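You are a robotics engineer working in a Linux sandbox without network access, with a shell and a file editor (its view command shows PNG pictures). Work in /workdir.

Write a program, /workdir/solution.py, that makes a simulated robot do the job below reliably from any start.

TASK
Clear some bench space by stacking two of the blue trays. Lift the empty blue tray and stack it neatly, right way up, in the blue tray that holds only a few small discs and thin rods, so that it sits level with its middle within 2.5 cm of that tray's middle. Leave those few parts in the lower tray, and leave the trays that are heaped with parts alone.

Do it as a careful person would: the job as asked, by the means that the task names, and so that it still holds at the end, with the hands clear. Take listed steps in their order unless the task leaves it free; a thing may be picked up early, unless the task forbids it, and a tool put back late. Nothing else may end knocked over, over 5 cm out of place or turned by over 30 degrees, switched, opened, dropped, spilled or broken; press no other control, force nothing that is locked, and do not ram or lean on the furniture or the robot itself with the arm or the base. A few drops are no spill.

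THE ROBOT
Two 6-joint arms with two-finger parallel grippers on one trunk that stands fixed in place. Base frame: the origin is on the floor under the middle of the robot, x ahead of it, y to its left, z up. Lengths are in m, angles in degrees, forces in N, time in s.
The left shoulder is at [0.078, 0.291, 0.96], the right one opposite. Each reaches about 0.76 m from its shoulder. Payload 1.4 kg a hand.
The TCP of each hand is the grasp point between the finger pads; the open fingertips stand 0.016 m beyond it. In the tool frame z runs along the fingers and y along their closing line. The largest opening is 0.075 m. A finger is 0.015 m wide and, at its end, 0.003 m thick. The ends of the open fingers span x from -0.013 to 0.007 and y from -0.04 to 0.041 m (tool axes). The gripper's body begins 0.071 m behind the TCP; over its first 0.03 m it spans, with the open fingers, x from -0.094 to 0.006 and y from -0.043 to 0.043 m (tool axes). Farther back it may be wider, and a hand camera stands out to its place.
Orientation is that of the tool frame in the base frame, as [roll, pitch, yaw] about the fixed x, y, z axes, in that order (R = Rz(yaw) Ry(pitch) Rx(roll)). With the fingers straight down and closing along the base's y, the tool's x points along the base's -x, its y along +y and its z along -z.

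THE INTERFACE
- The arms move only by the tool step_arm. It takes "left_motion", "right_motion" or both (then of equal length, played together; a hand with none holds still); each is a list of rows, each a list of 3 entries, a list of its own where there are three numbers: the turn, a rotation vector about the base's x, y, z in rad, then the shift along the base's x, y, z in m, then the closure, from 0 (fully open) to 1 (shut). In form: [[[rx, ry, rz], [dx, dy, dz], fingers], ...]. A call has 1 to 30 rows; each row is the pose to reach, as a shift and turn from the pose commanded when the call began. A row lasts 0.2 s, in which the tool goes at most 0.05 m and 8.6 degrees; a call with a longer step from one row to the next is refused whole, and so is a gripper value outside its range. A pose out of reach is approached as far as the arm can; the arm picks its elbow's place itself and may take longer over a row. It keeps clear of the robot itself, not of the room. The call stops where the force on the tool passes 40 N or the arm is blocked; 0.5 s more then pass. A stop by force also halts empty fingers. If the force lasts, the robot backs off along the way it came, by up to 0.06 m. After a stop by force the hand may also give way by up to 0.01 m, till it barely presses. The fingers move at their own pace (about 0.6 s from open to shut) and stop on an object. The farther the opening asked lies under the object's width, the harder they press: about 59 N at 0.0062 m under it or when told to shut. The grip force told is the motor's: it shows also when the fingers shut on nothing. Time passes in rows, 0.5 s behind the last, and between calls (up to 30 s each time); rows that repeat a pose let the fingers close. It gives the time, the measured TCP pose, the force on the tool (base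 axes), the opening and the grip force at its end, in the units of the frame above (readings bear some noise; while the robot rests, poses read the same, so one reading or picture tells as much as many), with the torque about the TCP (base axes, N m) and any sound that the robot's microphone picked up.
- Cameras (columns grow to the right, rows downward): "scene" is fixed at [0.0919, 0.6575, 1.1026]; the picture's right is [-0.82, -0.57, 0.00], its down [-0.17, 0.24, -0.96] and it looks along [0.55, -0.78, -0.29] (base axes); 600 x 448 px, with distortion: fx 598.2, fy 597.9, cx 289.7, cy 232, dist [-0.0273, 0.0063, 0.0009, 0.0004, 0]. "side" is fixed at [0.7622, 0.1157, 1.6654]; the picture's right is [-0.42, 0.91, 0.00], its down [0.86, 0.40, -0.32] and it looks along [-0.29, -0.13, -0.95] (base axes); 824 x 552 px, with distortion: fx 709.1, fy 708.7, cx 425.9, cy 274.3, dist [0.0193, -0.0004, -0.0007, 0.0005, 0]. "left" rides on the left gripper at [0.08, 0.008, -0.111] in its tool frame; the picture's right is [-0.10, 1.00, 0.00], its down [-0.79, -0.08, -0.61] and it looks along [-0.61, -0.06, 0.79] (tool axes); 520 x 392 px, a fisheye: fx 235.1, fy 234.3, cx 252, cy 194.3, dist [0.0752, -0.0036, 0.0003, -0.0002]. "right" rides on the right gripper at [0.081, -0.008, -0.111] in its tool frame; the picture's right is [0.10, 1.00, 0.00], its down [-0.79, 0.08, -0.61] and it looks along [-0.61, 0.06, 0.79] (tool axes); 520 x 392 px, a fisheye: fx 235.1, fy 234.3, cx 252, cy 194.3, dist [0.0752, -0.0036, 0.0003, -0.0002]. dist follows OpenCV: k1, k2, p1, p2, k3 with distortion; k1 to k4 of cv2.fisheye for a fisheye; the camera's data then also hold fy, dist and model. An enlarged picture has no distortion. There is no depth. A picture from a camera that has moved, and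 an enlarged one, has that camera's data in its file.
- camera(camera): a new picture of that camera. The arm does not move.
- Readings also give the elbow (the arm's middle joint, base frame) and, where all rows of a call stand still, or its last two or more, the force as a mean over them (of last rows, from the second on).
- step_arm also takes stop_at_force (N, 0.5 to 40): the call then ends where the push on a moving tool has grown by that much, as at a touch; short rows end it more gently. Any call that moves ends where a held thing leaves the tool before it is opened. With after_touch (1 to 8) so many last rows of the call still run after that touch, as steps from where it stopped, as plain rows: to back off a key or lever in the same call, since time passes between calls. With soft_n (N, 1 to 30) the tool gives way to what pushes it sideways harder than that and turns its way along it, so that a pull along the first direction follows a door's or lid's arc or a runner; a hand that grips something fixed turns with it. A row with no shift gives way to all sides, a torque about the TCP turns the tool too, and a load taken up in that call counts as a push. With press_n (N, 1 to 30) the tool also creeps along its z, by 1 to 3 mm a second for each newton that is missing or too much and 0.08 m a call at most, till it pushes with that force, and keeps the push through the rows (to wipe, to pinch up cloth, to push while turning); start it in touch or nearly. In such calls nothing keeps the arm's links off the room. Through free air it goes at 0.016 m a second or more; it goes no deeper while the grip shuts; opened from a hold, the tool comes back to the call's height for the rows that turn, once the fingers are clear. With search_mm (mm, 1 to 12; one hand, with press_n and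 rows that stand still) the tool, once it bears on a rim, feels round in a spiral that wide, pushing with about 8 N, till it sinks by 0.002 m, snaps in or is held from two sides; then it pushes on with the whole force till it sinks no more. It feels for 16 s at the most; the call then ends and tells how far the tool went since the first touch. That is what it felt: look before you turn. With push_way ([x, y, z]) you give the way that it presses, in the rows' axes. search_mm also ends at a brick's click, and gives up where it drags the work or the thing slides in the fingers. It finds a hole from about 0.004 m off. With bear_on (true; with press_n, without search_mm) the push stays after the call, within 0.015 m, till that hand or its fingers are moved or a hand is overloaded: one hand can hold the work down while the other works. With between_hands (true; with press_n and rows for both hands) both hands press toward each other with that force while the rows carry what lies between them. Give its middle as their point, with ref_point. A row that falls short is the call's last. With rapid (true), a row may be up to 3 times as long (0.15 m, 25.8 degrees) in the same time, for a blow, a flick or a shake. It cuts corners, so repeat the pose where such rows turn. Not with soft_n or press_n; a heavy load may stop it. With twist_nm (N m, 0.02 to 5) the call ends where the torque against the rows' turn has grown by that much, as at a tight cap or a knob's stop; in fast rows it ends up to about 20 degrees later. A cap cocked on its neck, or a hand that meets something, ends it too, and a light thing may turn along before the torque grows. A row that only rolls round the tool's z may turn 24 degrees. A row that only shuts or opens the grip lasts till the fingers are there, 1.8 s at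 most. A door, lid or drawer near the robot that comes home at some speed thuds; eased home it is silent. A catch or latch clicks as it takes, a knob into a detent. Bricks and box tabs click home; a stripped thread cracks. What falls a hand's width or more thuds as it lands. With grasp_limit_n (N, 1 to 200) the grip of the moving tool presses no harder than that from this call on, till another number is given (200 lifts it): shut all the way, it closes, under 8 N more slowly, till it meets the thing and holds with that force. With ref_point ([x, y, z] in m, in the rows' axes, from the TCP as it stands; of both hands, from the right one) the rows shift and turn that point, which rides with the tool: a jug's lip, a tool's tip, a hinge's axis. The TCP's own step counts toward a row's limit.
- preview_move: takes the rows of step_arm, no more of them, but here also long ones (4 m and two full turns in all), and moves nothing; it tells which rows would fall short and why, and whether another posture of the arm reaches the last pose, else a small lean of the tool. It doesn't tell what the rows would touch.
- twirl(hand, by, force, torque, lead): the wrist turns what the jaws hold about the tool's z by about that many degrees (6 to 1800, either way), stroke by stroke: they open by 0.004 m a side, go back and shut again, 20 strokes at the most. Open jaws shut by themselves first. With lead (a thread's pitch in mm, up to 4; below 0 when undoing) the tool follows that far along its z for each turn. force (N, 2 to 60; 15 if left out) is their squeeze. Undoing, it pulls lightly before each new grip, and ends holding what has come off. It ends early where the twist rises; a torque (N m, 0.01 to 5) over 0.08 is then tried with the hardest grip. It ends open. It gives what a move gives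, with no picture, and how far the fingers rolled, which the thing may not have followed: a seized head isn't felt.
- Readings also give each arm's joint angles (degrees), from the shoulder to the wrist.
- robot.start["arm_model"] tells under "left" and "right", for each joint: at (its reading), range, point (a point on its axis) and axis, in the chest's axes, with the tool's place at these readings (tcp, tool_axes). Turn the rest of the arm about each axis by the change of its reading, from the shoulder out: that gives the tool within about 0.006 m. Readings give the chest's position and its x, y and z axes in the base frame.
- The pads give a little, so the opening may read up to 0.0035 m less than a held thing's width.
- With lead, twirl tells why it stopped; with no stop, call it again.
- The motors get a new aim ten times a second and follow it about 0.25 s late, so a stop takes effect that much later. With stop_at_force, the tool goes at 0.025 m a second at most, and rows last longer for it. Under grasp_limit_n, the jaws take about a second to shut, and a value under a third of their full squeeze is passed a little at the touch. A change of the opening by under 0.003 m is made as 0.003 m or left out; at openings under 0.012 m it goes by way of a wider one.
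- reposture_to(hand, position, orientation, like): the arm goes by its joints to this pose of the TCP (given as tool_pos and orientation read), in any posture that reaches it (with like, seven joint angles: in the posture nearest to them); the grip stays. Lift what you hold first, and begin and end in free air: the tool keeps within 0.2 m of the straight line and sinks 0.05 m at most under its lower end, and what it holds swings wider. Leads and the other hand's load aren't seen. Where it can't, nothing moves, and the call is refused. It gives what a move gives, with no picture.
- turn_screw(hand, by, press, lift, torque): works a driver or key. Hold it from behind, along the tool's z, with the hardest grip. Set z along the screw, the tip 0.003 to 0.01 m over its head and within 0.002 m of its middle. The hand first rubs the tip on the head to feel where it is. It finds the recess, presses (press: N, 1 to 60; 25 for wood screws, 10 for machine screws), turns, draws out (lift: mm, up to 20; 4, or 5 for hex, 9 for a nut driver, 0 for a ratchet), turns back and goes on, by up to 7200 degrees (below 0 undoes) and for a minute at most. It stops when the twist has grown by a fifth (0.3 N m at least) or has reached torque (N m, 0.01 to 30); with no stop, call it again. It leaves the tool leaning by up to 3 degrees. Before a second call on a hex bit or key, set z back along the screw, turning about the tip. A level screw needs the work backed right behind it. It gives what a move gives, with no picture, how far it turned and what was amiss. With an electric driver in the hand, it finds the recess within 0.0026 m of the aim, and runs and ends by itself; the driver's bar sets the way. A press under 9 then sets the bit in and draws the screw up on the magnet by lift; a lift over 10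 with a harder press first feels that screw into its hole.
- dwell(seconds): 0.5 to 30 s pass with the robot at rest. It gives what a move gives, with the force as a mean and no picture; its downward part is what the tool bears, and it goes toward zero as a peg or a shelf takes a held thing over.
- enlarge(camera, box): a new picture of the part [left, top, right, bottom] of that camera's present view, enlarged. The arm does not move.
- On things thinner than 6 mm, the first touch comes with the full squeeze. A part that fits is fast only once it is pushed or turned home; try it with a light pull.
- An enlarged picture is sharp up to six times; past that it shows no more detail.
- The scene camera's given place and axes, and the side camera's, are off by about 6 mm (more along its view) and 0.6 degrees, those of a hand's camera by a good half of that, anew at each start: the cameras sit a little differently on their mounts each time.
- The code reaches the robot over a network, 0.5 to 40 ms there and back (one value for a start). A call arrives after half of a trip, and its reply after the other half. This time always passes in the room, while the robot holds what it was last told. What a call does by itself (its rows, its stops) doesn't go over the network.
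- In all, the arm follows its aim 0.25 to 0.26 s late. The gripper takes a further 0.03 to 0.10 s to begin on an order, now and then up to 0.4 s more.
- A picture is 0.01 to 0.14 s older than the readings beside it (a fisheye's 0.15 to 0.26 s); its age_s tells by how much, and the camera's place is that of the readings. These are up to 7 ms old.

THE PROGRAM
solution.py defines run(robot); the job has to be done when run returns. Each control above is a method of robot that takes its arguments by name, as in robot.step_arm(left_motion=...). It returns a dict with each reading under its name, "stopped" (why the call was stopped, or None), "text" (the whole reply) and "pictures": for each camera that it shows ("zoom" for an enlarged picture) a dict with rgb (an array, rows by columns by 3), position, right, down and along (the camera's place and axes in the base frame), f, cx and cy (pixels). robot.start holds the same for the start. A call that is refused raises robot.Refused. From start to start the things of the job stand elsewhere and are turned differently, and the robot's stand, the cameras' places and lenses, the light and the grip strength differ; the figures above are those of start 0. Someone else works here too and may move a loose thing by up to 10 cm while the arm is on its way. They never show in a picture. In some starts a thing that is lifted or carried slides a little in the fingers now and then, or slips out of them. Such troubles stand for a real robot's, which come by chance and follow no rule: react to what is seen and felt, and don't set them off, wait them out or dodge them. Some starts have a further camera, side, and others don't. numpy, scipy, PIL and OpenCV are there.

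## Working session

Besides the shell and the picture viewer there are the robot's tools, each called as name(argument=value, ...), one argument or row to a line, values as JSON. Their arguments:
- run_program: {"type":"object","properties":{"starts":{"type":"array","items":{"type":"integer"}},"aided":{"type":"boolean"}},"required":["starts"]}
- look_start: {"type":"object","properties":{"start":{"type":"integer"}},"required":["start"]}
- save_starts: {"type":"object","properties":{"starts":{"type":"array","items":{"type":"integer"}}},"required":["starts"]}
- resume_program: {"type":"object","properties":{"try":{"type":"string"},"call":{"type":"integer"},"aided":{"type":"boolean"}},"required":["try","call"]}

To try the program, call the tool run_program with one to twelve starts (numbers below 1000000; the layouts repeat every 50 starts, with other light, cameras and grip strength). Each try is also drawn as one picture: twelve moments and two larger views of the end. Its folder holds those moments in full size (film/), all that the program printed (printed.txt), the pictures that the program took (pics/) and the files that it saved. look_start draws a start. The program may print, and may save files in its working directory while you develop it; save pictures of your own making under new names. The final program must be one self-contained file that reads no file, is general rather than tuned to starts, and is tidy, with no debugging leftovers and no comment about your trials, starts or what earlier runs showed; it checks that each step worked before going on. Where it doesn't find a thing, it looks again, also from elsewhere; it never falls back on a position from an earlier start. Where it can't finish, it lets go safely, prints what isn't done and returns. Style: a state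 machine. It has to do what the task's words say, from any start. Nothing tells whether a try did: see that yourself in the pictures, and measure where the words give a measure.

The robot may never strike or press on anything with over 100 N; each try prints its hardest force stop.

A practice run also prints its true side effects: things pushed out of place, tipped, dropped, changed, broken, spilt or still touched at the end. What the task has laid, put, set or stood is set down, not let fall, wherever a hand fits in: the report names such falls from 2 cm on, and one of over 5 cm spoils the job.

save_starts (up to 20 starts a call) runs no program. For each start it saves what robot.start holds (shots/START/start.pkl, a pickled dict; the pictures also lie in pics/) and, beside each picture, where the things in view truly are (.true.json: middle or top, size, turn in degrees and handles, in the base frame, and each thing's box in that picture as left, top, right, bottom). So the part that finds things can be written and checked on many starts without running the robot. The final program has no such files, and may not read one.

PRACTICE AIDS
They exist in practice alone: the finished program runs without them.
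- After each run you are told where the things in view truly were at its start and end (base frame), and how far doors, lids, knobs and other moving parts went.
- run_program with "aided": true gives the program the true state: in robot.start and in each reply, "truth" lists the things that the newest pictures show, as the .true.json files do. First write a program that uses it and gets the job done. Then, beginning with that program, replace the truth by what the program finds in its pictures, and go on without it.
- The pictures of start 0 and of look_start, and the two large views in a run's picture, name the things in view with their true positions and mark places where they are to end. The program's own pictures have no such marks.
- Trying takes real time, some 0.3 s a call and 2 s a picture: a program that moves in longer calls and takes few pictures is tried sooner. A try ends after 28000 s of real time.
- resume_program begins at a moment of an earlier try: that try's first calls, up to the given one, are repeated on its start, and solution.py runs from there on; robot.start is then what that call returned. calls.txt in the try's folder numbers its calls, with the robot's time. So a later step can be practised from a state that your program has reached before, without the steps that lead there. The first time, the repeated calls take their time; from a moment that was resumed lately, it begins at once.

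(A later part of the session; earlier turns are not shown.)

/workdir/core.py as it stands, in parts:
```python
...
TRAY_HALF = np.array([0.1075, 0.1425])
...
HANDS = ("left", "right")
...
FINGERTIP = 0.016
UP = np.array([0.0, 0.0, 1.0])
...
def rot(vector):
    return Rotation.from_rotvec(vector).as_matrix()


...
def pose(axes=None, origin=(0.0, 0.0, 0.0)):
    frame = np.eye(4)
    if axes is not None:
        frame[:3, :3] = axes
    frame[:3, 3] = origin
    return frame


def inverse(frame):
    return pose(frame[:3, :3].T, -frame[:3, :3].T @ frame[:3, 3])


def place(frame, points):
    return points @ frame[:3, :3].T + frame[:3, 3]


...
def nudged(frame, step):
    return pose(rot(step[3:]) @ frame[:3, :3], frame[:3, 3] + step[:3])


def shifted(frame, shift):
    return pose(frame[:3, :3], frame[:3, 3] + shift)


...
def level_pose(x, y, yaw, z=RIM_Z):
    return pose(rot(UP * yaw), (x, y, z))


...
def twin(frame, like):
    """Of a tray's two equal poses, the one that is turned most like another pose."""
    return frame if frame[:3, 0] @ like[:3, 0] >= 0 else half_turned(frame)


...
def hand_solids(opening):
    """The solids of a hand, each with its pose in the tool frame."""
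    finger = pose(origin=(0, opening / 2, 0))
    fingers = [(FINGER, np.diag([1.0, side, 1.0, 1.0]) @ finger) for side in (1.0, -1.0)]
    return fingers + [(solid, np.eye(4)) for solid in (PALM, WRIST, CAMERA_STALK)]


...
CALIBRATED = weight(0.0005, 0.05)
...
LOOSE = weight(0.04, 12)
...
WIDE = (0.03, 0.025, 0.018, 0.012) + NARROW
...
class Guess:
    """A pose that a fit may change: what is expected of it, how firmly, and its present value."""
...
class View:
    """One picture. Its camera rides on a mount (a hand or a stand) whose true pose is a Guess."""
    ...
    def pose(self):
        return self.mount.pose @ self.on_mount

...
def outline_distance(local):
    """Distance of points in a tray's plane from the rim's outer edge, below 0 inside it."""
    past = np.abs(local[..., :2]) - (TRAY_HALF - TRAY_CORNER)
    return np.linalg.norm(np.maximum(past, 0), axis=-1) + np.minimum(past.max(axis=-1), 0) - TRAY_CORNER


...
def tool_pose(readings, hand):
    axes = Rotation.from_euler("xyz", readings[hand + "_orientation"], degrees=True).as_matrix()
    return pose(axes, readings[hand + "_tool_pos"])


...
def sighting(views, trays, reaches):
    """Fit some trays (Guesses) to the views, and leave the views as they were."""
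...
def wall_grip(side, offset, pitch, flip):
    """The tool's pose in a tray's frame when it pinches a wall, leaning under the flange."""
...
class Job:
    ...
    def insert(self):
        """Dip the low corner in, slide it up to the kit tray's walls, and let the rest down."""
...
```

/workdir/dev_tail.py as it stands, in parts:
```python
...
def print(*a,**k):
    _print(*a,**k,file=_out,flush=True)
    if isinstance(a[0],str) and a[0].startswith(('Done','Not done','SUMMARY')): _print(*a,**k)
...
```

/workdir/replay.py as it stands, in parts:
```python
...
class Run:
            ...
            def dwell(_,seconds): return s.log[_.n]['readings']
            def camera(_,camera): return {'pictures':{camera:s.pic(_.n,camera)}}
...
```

View /workdir/runs/012_start9/film.png

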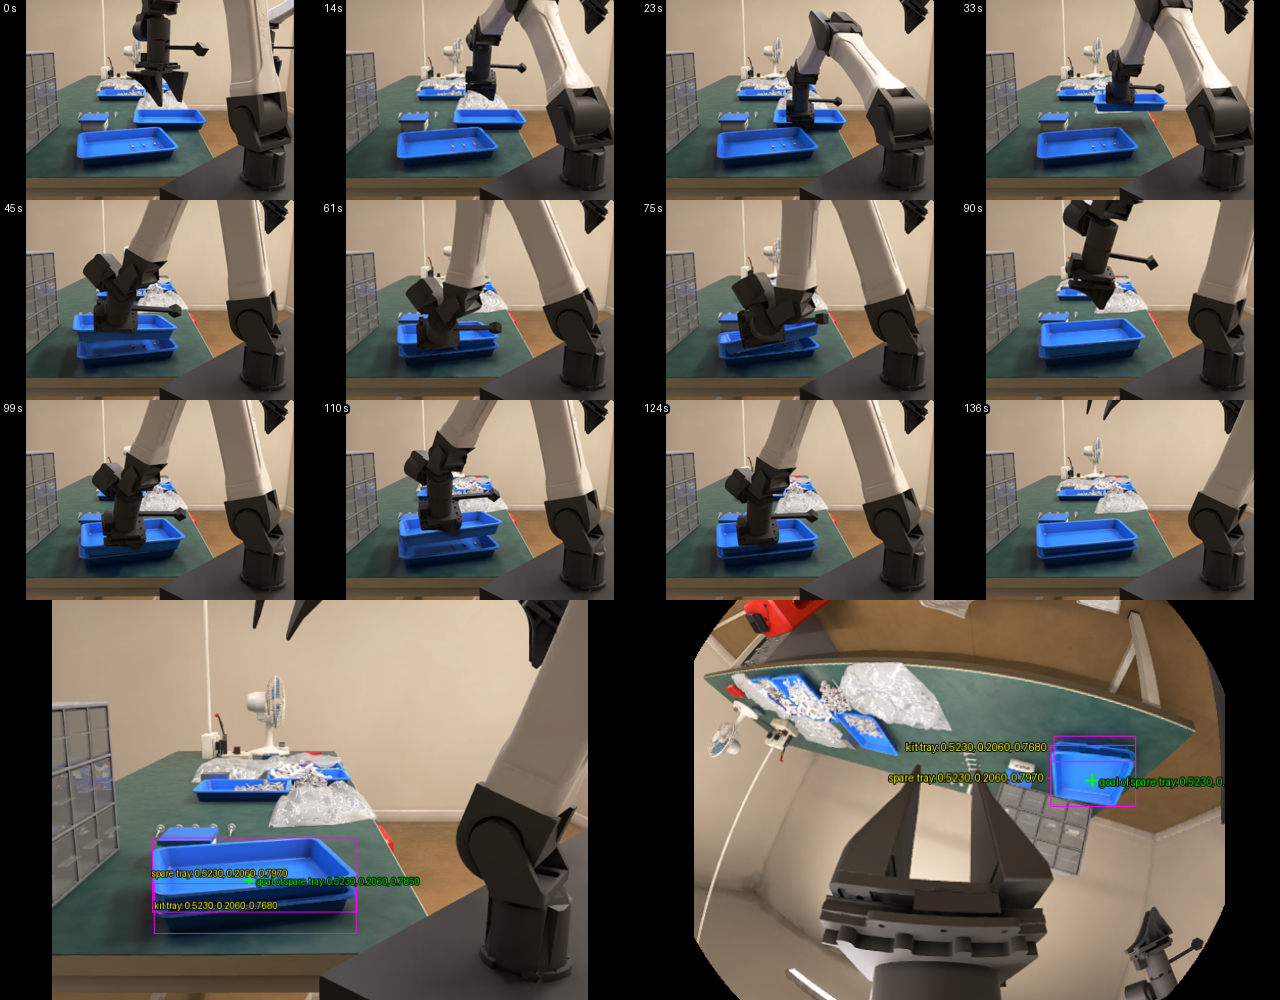

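```bash
cd /workdir && cut -c1-150 runs/012_start9/calls.txt | grep -v "camera" | awk '{print}' | head -130
```

```text
1 3.0 s step_arm
2 5.5 s step_arm
3 6.5 s dwell
8 10.0 s preview_move
9 14.1 s step_arm
10 15.0 s step_arm
11 16.0 s dwell
16 17.6 s step_arm
17 18.3 s step_arm
18 19.3 s dwell
23 20.9 s step_arm
24 21.6 s step_arm
25 22.6 s dwell
30 24.4 s step_arm
31 26.3 s step_arm
32 27.4 s step_arm
33 28.5 s dwell
38 31.6 s step_arm
39 32.3 s step_arm
40 33.3 s dwell
45 36.1 s step_arm
46 36.8 s step_arm
47 37.8 s dwell
52 40.4 s step_arm
53 41.1 s step_arm
54 42.1 s dwell
59 43.3 s step_arm
60 44.0 s step_arm
61 45.0 s dwell
66 47.0 s step_arm
67 47.9 s step_arm
68 49.0 s step_arm
69 50.3 s step_arm
70 51.2 s step_arm
71 52.3 s step_arm
72 53.4 s step_arm
73 54.1 s step_arm
74 55.0 s step_arm
75 55.9 s step_arm
76 56.9 s step_arm
77 58.0 s step_arm
78 59.1 s step_arm
79 60.2 s step_arm
80 61.2 s dwell
85 62.5 s step_arm
86 63.7 s step_arm
87 64.8 s step_arm
88 65.8 s dwell
93 67.0 s step_arm
94 67.7 s step_arm
95 68.4 s step_arm
96 69.4 s dwell
101 71.0 s step_arm
102 71.7 s step_arm
103 72.5 s step_arm
104 73.4 s step_arm
105 75.3 s step_arm
106 76.2 s step_arm
107 77.1 s step_arm
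108 78.2 s step_arm
109 79.2 s step_arm
110 83.9 s step_arm
111 84.9 s dwell
116 85.9 s preview_move
117 90.0 s step_arm
118 91.1 s step_arm
119 92.1 s dwell
124 93.6 s step_arm
125 94.3 s step_arm
126 95.1 s step_arm
127 96.1 s dwell
132 97.6 s step_arm
133 98.3 s step_arm
134 99.3 s dwell
139 101.1 s step_arm
140 102.5 s step_arm
141 103.4 s step_arm
142 104.4 s dwell
147 105.4 s step_arm
148 106.1 s step_arm
149 107.1 s dwell
154 108.6 s step_arm
155 109.3 s step_arm
156 110.3 s dwell
161 112.1 s step_arm
162 113.0 s step_arm
163 113.7 s step_arm
164 115.1 s step_arm
165 115.8 s step_arm
166 116.6 s step_arm
167 117.7 s step_arm
168 118.4 s step_arm
169 119.1 s step_arm
170 120.0 s step_arm
171 121.2 s step_arm
172 122.1 s step_arm
173 123.0 s step_arm
174 124.0 s dwell
179 124.9 s step_arm
180 126.8 s step_arm
181 127.8 s step_arm
182 128.7 s step_arm
183 129.8 s step_arm
184 130.7 s step_arm
185 134.8 s step_arm
186 135.8 s dwell
```

```bash
cd /workdir && ls runs/012_start9 runs/012_start9/film runs/012_start9/pics | head -120 | tr '\n' ' '; cat mont.py; sed -n 96,111p runs/012_start9/calls.txt
```

```text
runs/012_start9: calls.txt film film.png pics printed.txt solution.py  runs/012_start9/film: 00_0s.png 01_14s.png 02_23s.png 03_33s.png 04_45s.png 05_61s.png 06_75s.png 07_90s.png 08_99s.png 09_110s.png 10_124s.png 11_136s.png  runs/012_start9/pics: 000_left.json 000_left.png 000_right.json 000_right.png 000_scene.json 000_scene.png 000_side.json 000_side.png 005_scene.json 005_scene.png 006_right.json 006_right.png 007_left.json 007_left.png 008_side.json 008_side.png 014_scene.json 014_scene.png 015_right.json 015_right.png 016_left.json 016_left.png 017_side.json 017_side.png 021_scene.json 021_scene.png 022_right.json 022_right.png 023_left.json 023_left.png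 024_side.json 024_side.png 028_scene.json 028_scene.png 029_right.json 029_right.png 030_left.json 030_left.png 031_side.json 031_side.png 037_scene.json 037_scene.png 038_right.json 038_right.png 039_left.json 039_left.png 040_side.json 040_side.png 044_scene.json 044_scene.png 045_right.json 045_right.png 046_left.json 046_left.png 047_side.json 047_side.png 051_scene.json 051_scene.png 052_right.json 052_right.png 053_left.json 053_left.png 054_side.json 054_side.png 058_scene.json 058_scene.png 059_right.json 059_right.png 060_left.json 060_left.png 061_side.json 061_side.png 065_scene.json 065_scene.png 066_right.json 066_right.png 067_left.json 067_left.png 068_side.json 068_side.png 087_scene.json 087_scene.png 088_right.json 088_right.png 089_left.json 089_left.png 090_side.json 090_side.png 095_scene.json 095_scene.png 096_right.json 096_right.png 097_left.json 097_left.png 098_side.json 098_side.png 103_scene.json import sys,cv2,numpy as np
def mont(files,out,cols=3,w=600,h=450):
    ims=[]
    for f in files:
        im=cv2.imread(f) if isinstance(f,str) else f
        s=min(w/im.shape[1],h/im.shape[0]); im=cv2.resize(im,None,fx=s,fy=s,interpolation=cv2.INTER_AREA if s<1 else cv2.INTER_CUBIC)
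        c=np.zeros((h,w,3),np.uint8); c[:im.shape[0],:im.shape[1]]=im[:h,:w]
        if isinstance(f,str): cv2.putText(c,f.split('/')[-1][:-4],(5,20),0,0.6,(0,0,255),2)
        ims.append(c)
    while len(ims)%cols: ims.append(ims[0]*0)
    cv2.imwrite(out,np.vstack([np.hstack(ims[i:i+cols]) for i in range(0,len(ims),cols)]))
if __name__=='__main__': mont(sys.argv[1:],'pics/m.png')
96 69.4 s dwell
97 69.4 s camera
98 69.4 s camera
99 69.4 s camera
100 69.5 s camera
101 71.0 s step_arm
102 71.7 s step_arm
103 72.5 s step_arm
104 73.4 s step_arm
105 75.3 s step_arm
106 76.2 s step_arm
107 77.1 s step_arm
108 78.2 s step_arm
109 79.2 s step_arm
110 83.9 s step_arm
111 84.9 s dwell
```

```bash
cd /workdir && ls runs/012_start9/pics | grep png | tail -44 | tr '\n' ' '; P=runs/012_start9/pics; python mont.py $P/087_scene.png $P/090_side.png $P/089_left.png $P/103_scene.png $P/106_side.png $P/105_left.png $(ls $P/*_scene.png | sed -n 14p) $(ls $P/*_side.png | sed -n 14p) runs/012_start9/film/06_75s.png
```

```text
095_scene.png 096_right.png 097_left.png 098_side.png 103_scene.png 104_right.png 105_left.png 106_side.png 120_scene.png 121_right.png 122_left.png 123_side.png 129_scene.png 130_right.png 131_left.png 132_side.png 137_scene.png 138_right.png 139_left.png 140_side.png 144_scene.png 145_right.png 146_left.png 147_side.png 152_scene.png 153_right.png 154_left.png 155_side.png 159_scene.png 160_right.png 161_left.png 162_side.png 166_scene.png 167_right.png 168_left.png 169_side.png 186_scene.png 187_right.png 188_left.png 189_side.png 199_scene.png 200_right.png 201_left.png 202_side.png 
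```

View /workdir/pics/m.png

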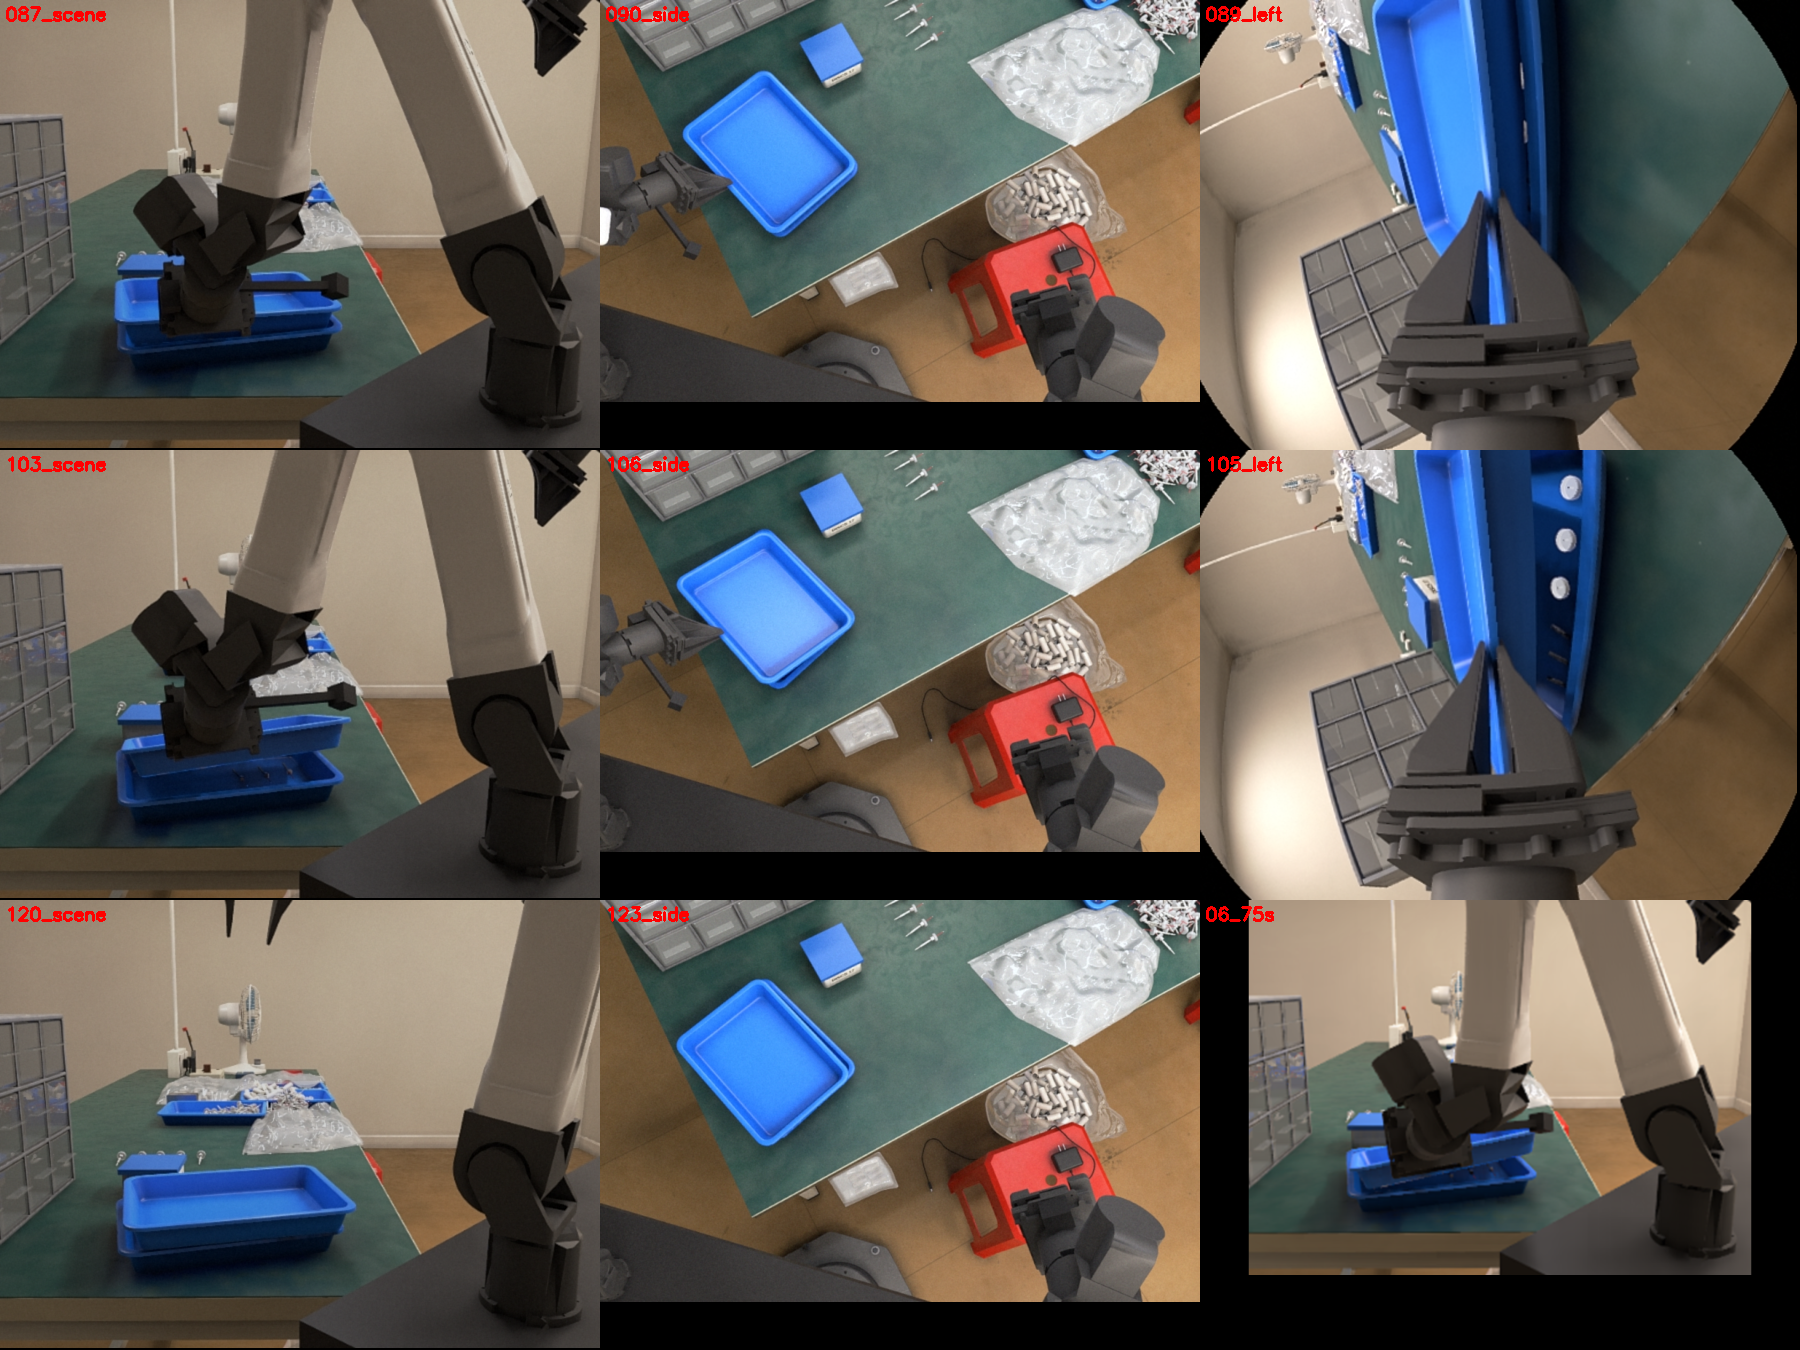

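```bash
cd /workdir && cp solution.py good_v1.py && cat > solution.py <<'E'
def run(robot):
    s=robot.start
    print({k:v for k,v in s.items() if k.startswith('left') or k in('stopped','time_s')})
    print(s.get('text','')[:600])
    r=robot.camera(camera='side')
    print([(t['name'],t['centre'],t['yaw'],t['tilt']) for t in r.get('truth',[]) if 'tray' in t['name']])
E
```

```text
(no output)
```

resume_program(
  try="012_start9",
  call=103,
  aided=true,
)

```text
start 9: the program ran to its end; ended at 72 s after 1 calls; force stops 0; side effects: spare tray is still touched; picture: runs/013_start9/film.png
truly, at the start (base frame, m): spare tray middle [0.62, -0.109, 0.768], turned 135.0 degrees; kit tray middle [0.519, 0.208, 0.768], turned 149.0 degrees; insulating sleeve middle [0.482, 0.259, 0.755], turned -129.0 degrees; insulating sleeve middle [0.496, 0.283, 0.755], turned -120.0 degrees; wired heater core middle [0.503, 0.145, 0.757], turned -120.0 degrees; wired heater core middle [0.487, 0.112, 0.757], turned -124.0 degrees; wired heater core middle [0.52, 0.179, 0.757], turned -116.0 degrees; insulating sleeve middle [0.51, 0.306, 0.755], turned -111.0 degrees
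truly, at the end (base frame, m): spare tray middle [0.506, 0.203, 0.817], turned 148.0 degrees; kit tray middle [0.519, 0.205, 0.768], turned 151.0 degrees; wired heater core middle [0.52, 0.175, 0.756], turned -114.0 degrees; wired heater core middle [0.505, 0.141, 0.756], turned -118.0 degrees; wired heater core middle [0.489, 0.107, 0.756], turned -122.0 degrees; plastic shell middle [0.704, 0.486, 0.869], turned 45.0 degrees; disc tub lid middle [0.764, 0.156, 0.798], turned -45.0 degrees; disc tub middle [0.764, 0.156, 0.775], turned -45.0 degrees; fibre wick middle [0.774, 0.418, 0.867], turned 45.0 degrees; plastic shell middle [0.725, 0.507, 0.869], turned 49.0 degrees; middle left small parts cabinet drawer middle [0.735, 0.517, 0.887], slid to 0.0 (shut 0.0, open 0.125); bottom left small parts cabinet drawer middle [0.735, 0.517, 0.79], slid to 0.0 (shut 0.0, open 0.125); plastic shell middle [0.746, 0.529, 0.869], turned 53.0 degrees; top left small parts cabinet drawer middle [0.735, 0.517, 0.984], slid to 0.0 (shut 0.0, open 0.125); middle second small parts cabinet drawer middle [0.804, 0.448, 0.887], slid to 0.0 (shut 0.0, open 0.125); bottom second small parts cabinet drawer middle [0.804, 0.448, 0.79], slid to 0.0 (shut 0.0, open 0.125)
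truly, parts that move: middle left small parts cabinet drawer slides from 0 (shut) to 125 (open) mm: 0 at the start, 0 to 0 on the way, 0 at the end; bottom left small parts cabinet drawer slides from 0 (shut) to 125 (open) mm: 0 at the start, 0 to 0 on the way, 0 at the end; top left small parts cabinet drawer slides from 0 (shut) to 125 (open) mm: 0 at the start, 0 to 0 on the way, 0 at the end; middle second small parts cabinet drawer slides from 0 (shut) to 125 (open) mm: 0 at the start, 0 to 0 on the way, 0 at the end; bottom second small parts cabinet drawer slides from 0 (shut) to 125 (open) mm: 0 at the start, 0 to 0 on the way, 0 at the end
{'stopped': None, 'time_s': 72.5, 'left_tool_pos': [0.4132, 0.2574, 0.8632], 'left_orientation': [-111.9, -2.9, -121.1], 'left_ft_force': [-0.5, -1.7, 2.8], 'left_torque': [-0.43, -0.21, 0.01], 'left_gripper_width': 0.0039, 'left_gripper_force': 54.8, 'left_joint angles': [-17.5, 22.7, 0.0, 154.3, -55.1, 44.8, 69.3], 'left_elbow': [0.1759, 0.337, 1.2039], "left joints allow a turn about the tool's z of": [190.0, -50.0]}
time_s: 72.5
left_tool_pos: [0.4132, 0.2574, 0.8632]
left_orientation: [-111.9, -2.9, -121.1]
left_ft_force: [-0.5, -1.7, 2.8]
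left_torque: [-0.43, -0.21, 0.01]
left_gripper_width: 0.0039
left_gripper_force: 54.8
left_joint angles: [-17.5, 22.7, 0.0, 154.3, -55.1, 44.8, 69.3]
left_elbow: [0.1759, 0.337, 1.2039]
right_tool_pos: [0.32, -0.3299, 1.1373]
right_orientation: [-156.8, 33.8, -135.3]
right_ft_force: [0.5, 0.6, 0.2]
right_torque: [-0.02, 0.0, -0.03]
right_gripper_width: 0.0328
right_gripper_force: 0.0
right_joint angles: [-5.5, -21.4, 0.0, 91.5, 70.5, 81.9, -40.2]
right_elbow: [-0.0161,
[('spare tray', [0.506, 0.203, 0.817], 148.0, 17), ('kit tray', [0.519, 0.205, 0.768], 151.0, 0)]
```

```bash
cd /workdir && python - <<'E'
import json,glob,numpy as np
from core import *
fs=sorted(glob.glob('runs/012_start9/pics/*_left.json'))
j=json.load(open(fs[0])); print(j.keys())
for f in fs:
    j=json.load(open(f)); j=j.get('camera',j)
    A=np.column_stack([j['right'],j['down'],j['along']])
    M=np.column_stack([[-0.10,1,0],[-0.79,-0.08,-0.61],[-0.61,-0.06,0.79]])
    R=Rotation.from_matrix(A@M.T).as_matrix()
    p=np.array(j['position'])-R@[0.08,0.008,-0.111]
    print(f[-13:],p.round(3),'z',R[:,2].round(2),'lean %.0f'%np.degrees(np.arccos(-R[2,2])),'y',R[:,1].round(2))
E
P=runs/012_start9/pics; python mont.py $P/030_left.png $P/039_left.png $P/046_left.png $P/053_left.png $P/060_left.png $P/067_left.png $P/089_left.png $P/097_left.png $P/105_left.png
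```

```text
dict_keys(['position', 'right', 'down', 'along', 'f', 'cx', 'cy', 'fy', 'dist', 'model', 'age_s'])
000_left.json [0.335 0.209 0.943] z [ 0.01  0.01 -1.  ] lean 0 y [-0.    1.    0.01]
007_left.json [0.32  0.328 1.134] z [ 0.64 -0.08 -0.76] lean 40 y [0.49 0.81 0.33]
016_left.json [ 0.516 -0.011  0.854] z [ 0.39 -0.38 -0.84] lean 33 y [-0.57  0.62 -0.54]
023_left.json [ 0.53  -0.028  0.817] z [ 0.39 -0.38 -0.84] lean 33 y [-0.57  0.61 -0.54]
030_left.json [ 0.545 -0.043  0.783] z [ 0.38 -0.38 -0.84] lean 32 y [-0.58  0.62 -0.54]
039_left.json [ 0.549 -0.042  0.856] z [ 0.38 -0.38 -0.84] lean 33 y [-0.57  0.62 -0.54]
046_left.json [ 0.544 -0.037  0.864] z [ 0.55 -0.57 -0.61] lean 52 y [-0.41  0.46 -0.79]
053_left.json [0.483 0.111 0.87 ] z [ 0.65 -0.48 -0.59] lean 54 y [-0.46  0.38 -0.81]
060_left.json [0.423 0.26  0.865] z [ 0.68 -0.41 -0.6 ] lean 53 y [-0.5   0.34 -0.8 ]
067_left.json [0.423 0.268 0.857] z [ 0.68 -0.37 -0.63] lean 51 y [-0.5   0.4  -0.77]
089_left.json [0.426 0.255 0.82 ] z [ 0.7  -0.45 -0.55] lean 56 y [-0.45  0.33 -0.83]
097_left.json [0.415 0.251 0.85 ] z [ 0.65 -0.49 -0.58] lean 55 y [-0.52  0.27 -0.81]
105_left.json [0.414 0.254 0.863] z [ 0.7  -0.49 -0.52] lean 58 y [-0.47  0.24 -0.85]
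122_left.json [0.322 0.329 1.139] z [ 0.44 -0.17 -0.88] lean 28 y [0.63 0.75 0.18]
131_left.json [0.38 0.27 0.89] z [ 0.61 -0.31 -0.73] lean 43 y [-0.64  0.36 -0.68]
139_left.json [0.397 0.26  0.856] z [ 0.57 -0.31 -0.77] lean 40 y [-0.62  0.45 -0.64]
146_left.json [0.413 0.249 0.821] z [ 0.55 -0.31 -0.78] lean 39 y [-0.65  0.43 -0.63]
154_left.json [0.413 0.25  0.857] z [ 0.52 -0.29 -0.8 ] lean 37 y [-0.67  0.45 -0.59]
161_left.json [0.429 0.249 0.856] z [ 0.54 -0.25 -0.81] lean 36 y [-0.68  0.43 -0.59]
168_left.json [0.421 0.248 0.848] z [ 0.43 -0.32 -0.85] lean 32 y [-0.74  0.42 -0.53]
188_left.json [0.432 0.252 0.808] z [ 0.51 -0.31 -0.8 ] lean 37 y [-0.68  0.42 -0.6 ]
201_left.json [0.323 0.329 1.141] z [ 0.61 -0.1  -0.78] lean 39 y [0.52 0.8  0.3 ]
```

View /workdir/pics/m.png

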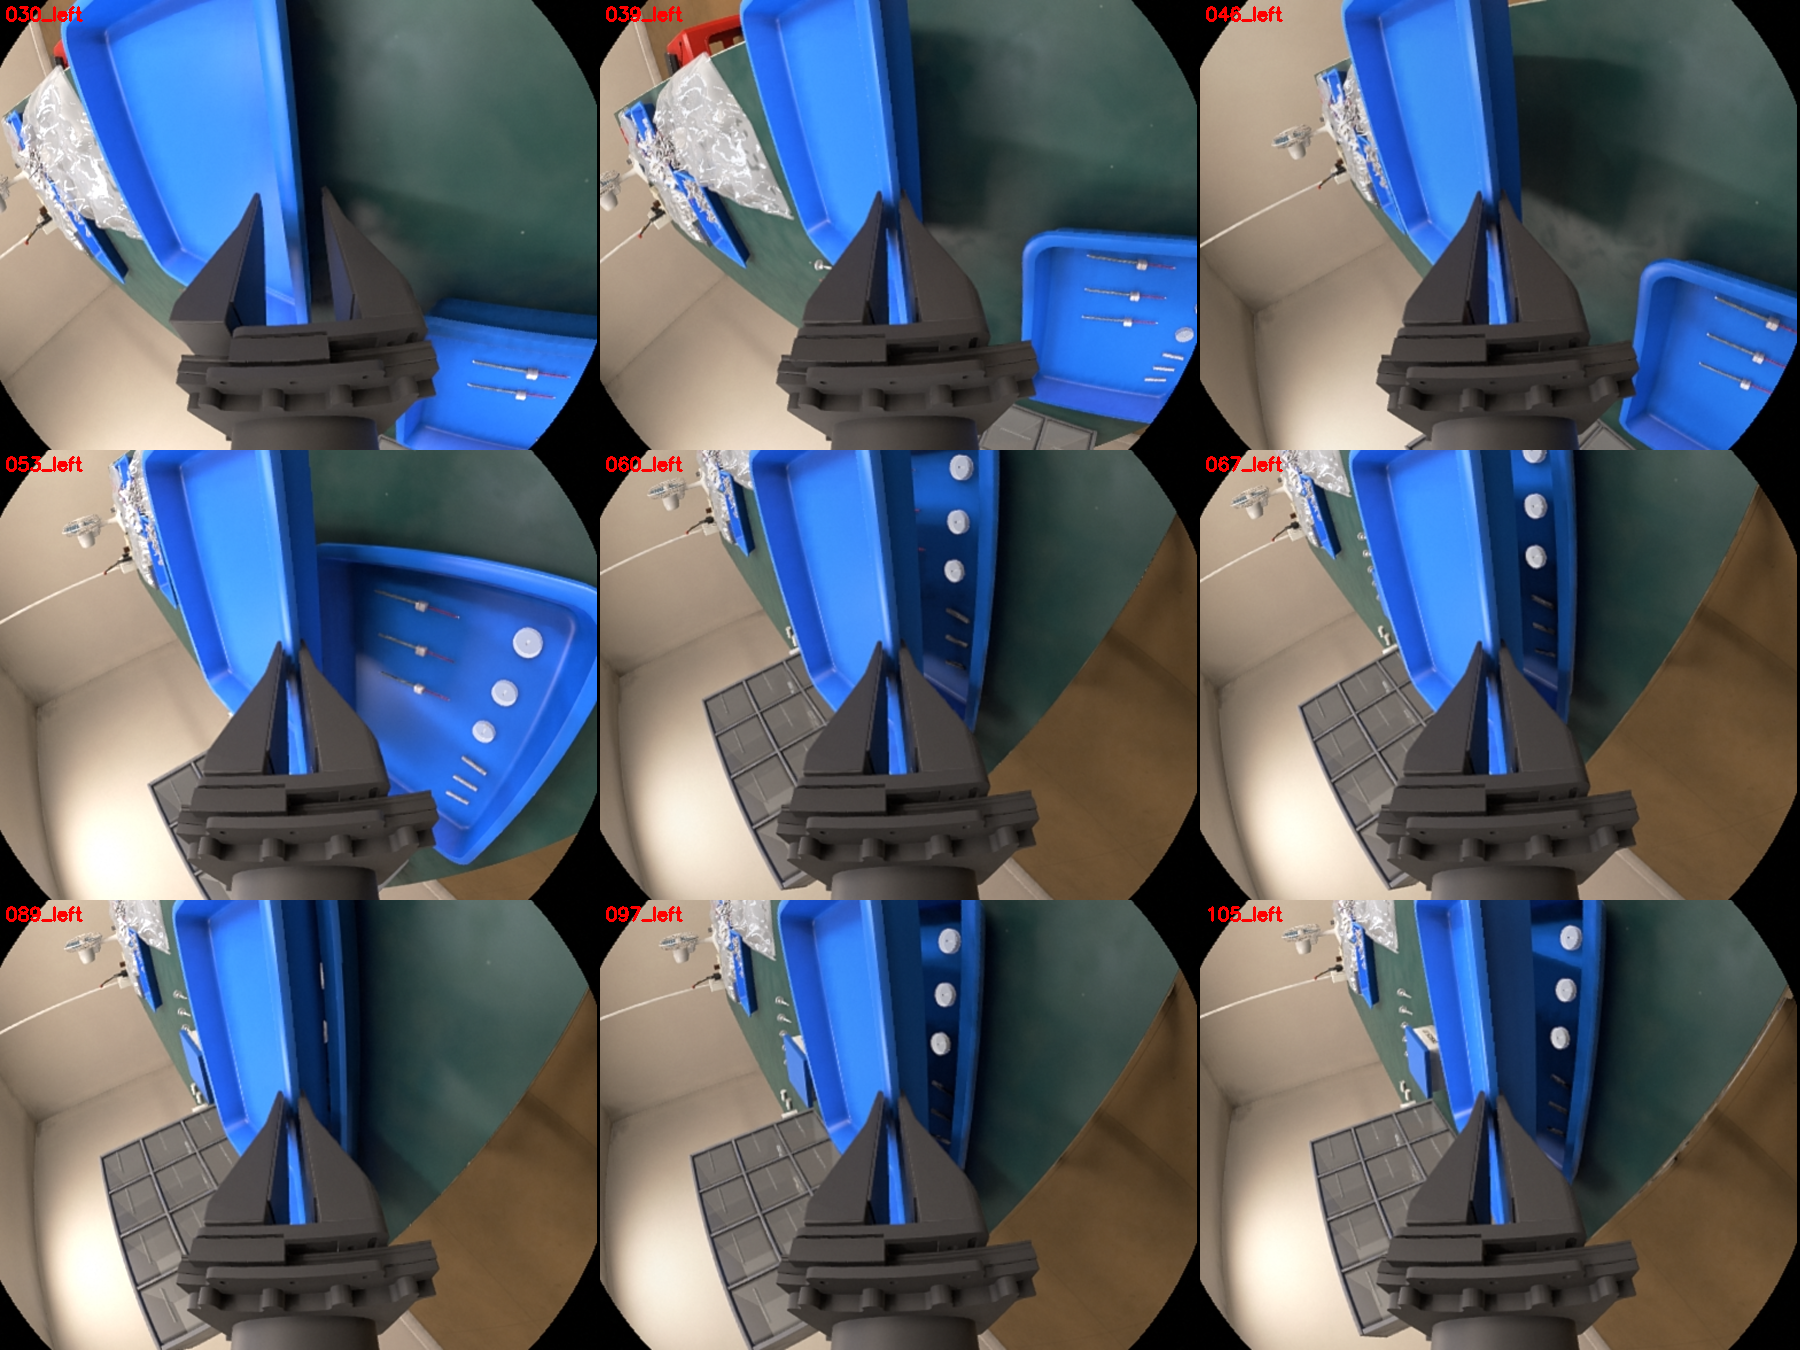

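```bash
cd /workdir && cat core.py > solution.py && cat >> solution.py <<'E'

np.set_printoptions(precision=1,suppress=True,linewidth=200)
def run(robot):
    r=robot.camera(camera='side')
    T={t['name']:t for t in r['truth']}
    st=dict(robot.start)
    pic=robot.camera(camera='left')['pictures']['left']
    tool=tool_pose(st,'left')
    bl=[('left',s,tool@f) for s,f in hand_solids(st['left_gripper_width'])]
    v=View('left',pic,tool,Guess(tool,CALIBRATED),bl)
    t=T['spare tray']
    best=None
    for a in (0,.15,.3,.45):
        g=level_pose(*t['centre'][:2],np.radians(t['yaw']),t['centre'][2]+.018)
        g=twin(g,pose(rot(UP*2.3)))
        g=nudged(g,np.r_[0,0,0,-a*g[:3,1]])
        f=sighting([v],[Guess(g,LOOSE)],WIDE+WIDE)
        if best is None or f.shares[0]>best.shares[0]: best=f
    grip=inverse(best.poses[0])@tool
    tip=place(grip,np.array([[0,0,FINGERTIP]]))[0]
    print('t',st['time_s'],'w',st['left_gripper_width'],'F',st['left_gripper_force'],'share %.2f'%best.shares[0],'tip',tip*1000,'lean %.1f'%np.degrees(np.arctan2(-grip[0,2],-grip[2,2])),'pitch %.1f'%np.degrees(np.arcsin(grip[1,2])),[(n,T[n]['centre'],T[n]['yaw'],T[n]['tilt']) for n in ('spare tray','kit tray')])
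    if st['time_s']<25:
        for dz in (0.008,0.016,0.024,0.032,0.04,0.05,0.06,0.07):
            pass
E
python - <<'E'
import sys; sys.path.insert(0,'/workdir')
from core import *
g=wall_grip(0,0,0,1); print(place(g,np.array([[0,0,FINGERTIP]]))*1000)
E
```

```text
[[ 91.18791188   0.         -20.19364671]]
```

resume_program(
  try="012_start9",
  call=30,
  aided=true,
)

```text
start 9: the program ran to its end; ended at 24 s after 2 calls; force stops 0; side effects: spare tray is still touched; picture: runs/014_start9/film.png
truly, at the start (base frame, m): spare tray middle [0.62, -0.109, 0.768], turned 135.0 degrees; kit tray middle [0.519, 0.208, 0.768], turned 149.0 degrees; insulating sleeve middle [0.482, 0.259, 0.755], turned -129.0 degrees; insulating sleeve middle [0.496, 0.283, 0.755], turned -120.0 degrees; wired heater core middle [0.503, 0.145, 0.757], turned -120.0 degrees; wired heater core middle [0.487, 0.112, 0.757], turned -124.0 degrees; wired heater core middle [0.52, 0.179, 0.757], turned -116.0 degrees; insulating sleeve middle [0.51, 0.306, 0.755], turned -111.0 degrees
truly, at the end (base frame, m): spare tray middle [0.62, -0.109, 0.768], turned 135.0 degrees; kit tray middle [0.519, 0.208, 0.768], turned 149.0 degrees; wired heater core middle [0.487, 0.112, 0.757], turned -124.0 degrees; wired heater core middle [0.503, 0.145, 0.757], turned -120.0 degrees; wired heater core middle [0.52, 0.179, 0.757], turned -116.0 degrees; burnt silicone disc middle [0.465, 0.223, 0.756], turned -131.0 degrees; disc tub middle [0.764, 0.156, 0.775], turned -45.0 degrees; disc tub lid middle [0.764, 0.156, 0.798], turned -45.0 degrees; insulating sleeve middle [0.482, 0.259, 0.755], turned -129.0 degrees; insulating sleeve middle [0.496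, 0.283, 0.755], turned -120.0 degrees; finished heater unit middle [0.87, -0.026, 0.757], turned 45.0 degrees; insulating sleeve middle [0.51, 0.306, 0.755], turned -111.0 degrees; finished heater unit middle [0.897, 0.005, 0.757], turned 49.0 degrees; finished heater unit middle [0.927, 0.037, 0.757], turned 42.0 degrees; finished heater unit middle [0.952, 0.066, 0.757], turned 44.0 degrees
t 24.4 w 0.0088 F 54.8 share 1.00 tip [ 93.3   2.4 -17.7] lean 31.2 pitch 0.0 [('spare tray', [0.62, -0.109, 0.768], 135.0, 0), ('kit tray', [0.519, 0.208, 0.768], 149.0, 0)]
```

resume_program(
  try="012_start9",
  call=33,
  aided=true,
)

```text
start 9: the program ran to its end; ended at 28 s after 2 calls; force stops 0; side effects: spare tray is still touched; picture: runs/015_start9/film.png
truly, at the start (base frame, m): spare tray middle [0.62, -0.109, 0.768], turned 135.0 degrees; kit tray middle [0.519, 0.208, 0.768], turned 149.0 degrees; insulating sleeve middle [0.482, 0.259, 0.755], turned -129.0 degrees; insulating sleeve middle [0.496, 0.283, 0.755], turned -120.0 degrees; wired heater core middle [0.503, 0.145, 0.757], turned -120.0 degrees; wired heater core middle [0.487, 0.112, 0.757], turned -124.0 degrees; wired heater core middle [0.52, 0.179, 0.757], turned -116.0 degrees; insulating sleeve middle [0.51, 0.306, 0.755], turned -111.0 degrees
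truly, at the end (base frame, m): spare tray middle [0.619, -0.108, 0.808], turned 135.0 degrees; kit tray middle [0.519, 0.208, 0.768], turned 149.0 degrees; wired heater core middle [0.487, 0.112, 0.757], turned -124.0 degrees; wired heater core middle [0.503, 0.145, 0.757], turned -120.0 degrees; wired heater core middle [0.52, 0.179, 0.757], turned -116.0 degrees; silicone disc middle [0.441, 0.191, 0.756], turned -171.0 degrees; burnt silicone disc middle [0.465, 0.223, 0.756], turned -131.0 degrees; disc tub lid middle [0.764, 0.156, 0.798], turned -45.0 degrees; disc tub middle [0.764, 0.156, 0.775], turned -45.0 degrees; insulating sleeve middle [0.482, 0.259, 0.755], turned -129.0 degrees; finished heater unit middle [0.87, -0.026, 0.757], turned 45.0 degrees; insulating sleeve middle [0.496, 0.283, 0.755], turned -120.0 degrees; insulating sleeve middle [0.51, 0.306, 0.755], turned -111.0 degrees; finished heater unit middle [0.897, 0.005, 0.757], turned 49.0 degrees; finished heater unit middle [0.927, 0.037, 0.757], turned 42.0 degrees; finished heater unit middle [0.952, 0.066, 0.757], turned 44.0 degrees
t 28.5 w 0.0083 F 54.8 share 1.00 tip [95.5  1.5 -7.4] lean 47.9 pitch 0.5 [('spare tray', [0.619, -0.108, 0.808], 135.0, 17), ('kit tray', [0.519, 0.208, 0.768], 149.0, 0)]
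```

```bash
cd /workdir && cat > grips.py <<'E'
import pickle,glob,sys,numpy as np
from core import *
np.set_printoptions(precision=1,suppress=True,linewidth=250)
for f in sum([sorted(glob.glob('runs/%s*/log.pkl'%a)) for a in sys.argv[1:]],[]):
    L=pickle.load(open(f,'rb'))['log']; out=[]
    for e in L:
        if e['spare'] is None: continue
        r=e['readings']
        for h in HANDS:
            tool=nudged(tool_pose(r,h),e['errors'][h]); g=inverse(e['spare'])@tool
            tip=place(g,np.array([[0,0,FINGERTIP]]))[0]
            if abs(outline_distance(tip))<0.03 and tip[2]<0.005 and tip[2]>-.04:
                k=np.argmax(np.abs(tip[:2])/TRAY_HALF); s=np.sign(tip[k])
                out.append('%s%s in%.0f d%.0f L%.0f p%.0f w%.1f F%.0f'%(e['n'],'' if e['ok'] else '!',-outline_distance(tip)*1000,-tip[2]*1000,np.degrees(np.arctan2(-s*g[k,2],-g[2,2])),np.degrees(np.arcsin(g[1-k,2])),r[h+'_gripper_width']*1000,r[h+'_gripper_force']))
    print(f[5:-8],' | '.join(out))
E
python grips.py 010 011
```

```text
010_start0 7 in15 d20 L32 p0 w33.5 F0 | 8 in17 d17 L31 p1 w8.1 F59 | 9 in18 d18 L31 p0 w8.1 F58 | 10 in16 d19 L31 p1 w8.1 F58 | 11 in17 d19 L31 p0 w8.1 F59 | 12 in15 d18 L31 p1 w8.1 F60
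010_start1 7 in16 d21 L32 p-30 w32.5 F0 | 8 in16 d21 L32 p-30 w32.5 F0 | 9 in14 d22 L33 p-30 w8.7 F60 | 10 in16 d20 L33 p-28 w8.7 F60 | 11 in14 d21 L33 p-29 w8.7 F60 | 12 in14 d22 L33 p-29 w8.7 F60 | 13 in14 d22 L33 p-29 w8.7 F61 | 14 in15 d21 L34 p-29 w8.7 F60
010_start13 6 in16 d20 L32 p-15 w33.5 F0 | 7 in14 d9 L40 p-13 w9.0 F56 | 8 in13 d9 L40 p-13 w9.0 F56 | 9 in15 d10 L43 p-13 w8.8 F56 | 10 in14 d11 L45 p-11 w8.8 F56 | 11 in13 d10 L45 p-11 w8.8 F56 | 12 in13 d11 L45 p-11 w8.8 F56
011_start10 4 in16 d23 L32 p15 w33.4 F0 | 5 in20 d24 L31 p15 w8.3 F59 | 6 in19 d22 L31 p17 w8.3 F59 | 7 in19 d22 L31 p17 w8.3 F59 | 8 in18 d22 L31 p17 w8.3 F59 | 9 in18 d23 L31 p17 w8.3 F59
011_start11 6 in18 d20 L32 p-0 w33.2 F0 | 7 in21 d21 L33 p-1 w8.4 F55 | 8 in19 d20 L33 p0 w8.4 F55 | 9 in18 d18 L33 p-0 w8.4 F55 | 10 in16 d19 L33 p1 w8.4 F55 | 11 in16 d19 L33 p0 w8.4 F55 | 12 in16 d19 L34 p1 w8.4 F55
011_start15 4 in16 d20 L32 p0 w32.5 F0 | 5 in20 d33 L31 p1 w8.7 F50 | 6 in20 d23 L35 p-1 w8.7 F50 | 7 in21 d9 L39 p1 w8.7 F50 | 8 in15 d12 L43 p3 w8.7 F50 | 9 in15 d11 L42 p3 w8.7 F51 | 10 in16 d11 L42 p3 w8.7 F50 | 11 in17 d12 L42 p3 w8.7 F50 | 12 in17 d12 L42 p3 w8.7 F50 | 13 in16 d12 L41 p3 w8.7 F50 | 14 in15 d12 L42 p3 w8.7 F50 | 15 in17 d12 L42 p4 w8.7 F50
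011_start16 4 in16 d20 L32 p0 w32.5 F0 | 5 in15 d20 L32 p-0 w8.3 F60 | 6 in19 d17 L31 p-0 w8.3 F60 | 7 in16 d18 L31 p0 w8.3 F60 | 8 in16 d18 L31 p0 w8.3 F60 | 9 in16 d19 L32 p0 w8.3 F59
011_start2 4 in18 d20 L32 p-0 w32.6 F0 | 5 in16 d22 L30 p-0 w8.1 F58 | 6 in16 d22 L30 p-1 w8.1 F58 | 7 in16 d23 L30 p0 w8.1 F58 | 8 in16 d23 L30 p0 w8.1 F58 | 9 in16 d24 L30 p0 w8.1 F58
011_start7 4 in15 d19 L31 p-0 w32.4 F0 | 5 in17 d17 L34 p-1 w8.7 F57 | 6 in15 d20 L35 p-0 w8.7 F58 | 7 in14 d20 L35 p-0 w8.7 F57 | 8 in14 d19 L35 p-0 w8.7 F56 | 9 in14 d19 L35 p-0 w8.7 F57 | 10 in14 d20 L36 p-0 w8.7 F57
```

```bash
cd /workdir && cat > exp_slide.py <<'E'

np.set_printoptions(precision=1,suppress=True,linewidth=200)
def measure(robot,st,grip,hand='left'):
    pic=robot.camera(camera=hand)['pictures'][hand]
    tool=tool_pose(st,hand)
    bl=[(hand,s,tool@f) for s,f in hand_solids(st[hand+'_gripper_width'])]
    v=View(hand,pic,tool,Guess(tool,CALIBRATED),bl)
    best=None
    for a in (0,.12,.24):
        g=tool@inverse(grip); g=pose(rot(-a*g[:3,1]),tool[:3,3])@shifted(g,-tool[:3,3])
        f=sighting([v],[Guess(g,LOOSE)],WIDE+WIDE)
        if best is None or f.shares[0]>best.shares[0]+.02: best=f
    grip=inverse(best.poses[0])@tool
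    tip=place(grip,np.array([[0,0,FINGERTIP]]))[0]
    print('t %.1f z %.3f w %.1f F %.0f sh %.2f'%(st['time_s'],tool[2,3],st[hand+'_gripper_width']*1000,st[hand+'_gripper_force'],best.shares[0]),'tip',tip*1000,'L %.1f'%np.degrees(np.arctan2(-grip[0,2],-grip[2,2])),'p %.1f'%np.degrees(np.arcsin(grip[1,2])),st[hand+'_ft_force'],st[hand+'_torque'])
    return grip
def run(robot):
    st=robot.start; grip=measure(robot,st,wall_grip(0,0,0,1))
    for k in range(9):
        robot.step_arm(left_motion=[[[0,0,0],[0,0,0.01],1]]); st=robot.dwell(seconds=0.5)
        grip=measure(robot,st,grip)
    for k in range(2):
        st=robot.dwell(seconds=10); grip=measure(robot,st,grip)
E
cat core.py exp_slide.py > solution.py
```

```text
(no output)
```

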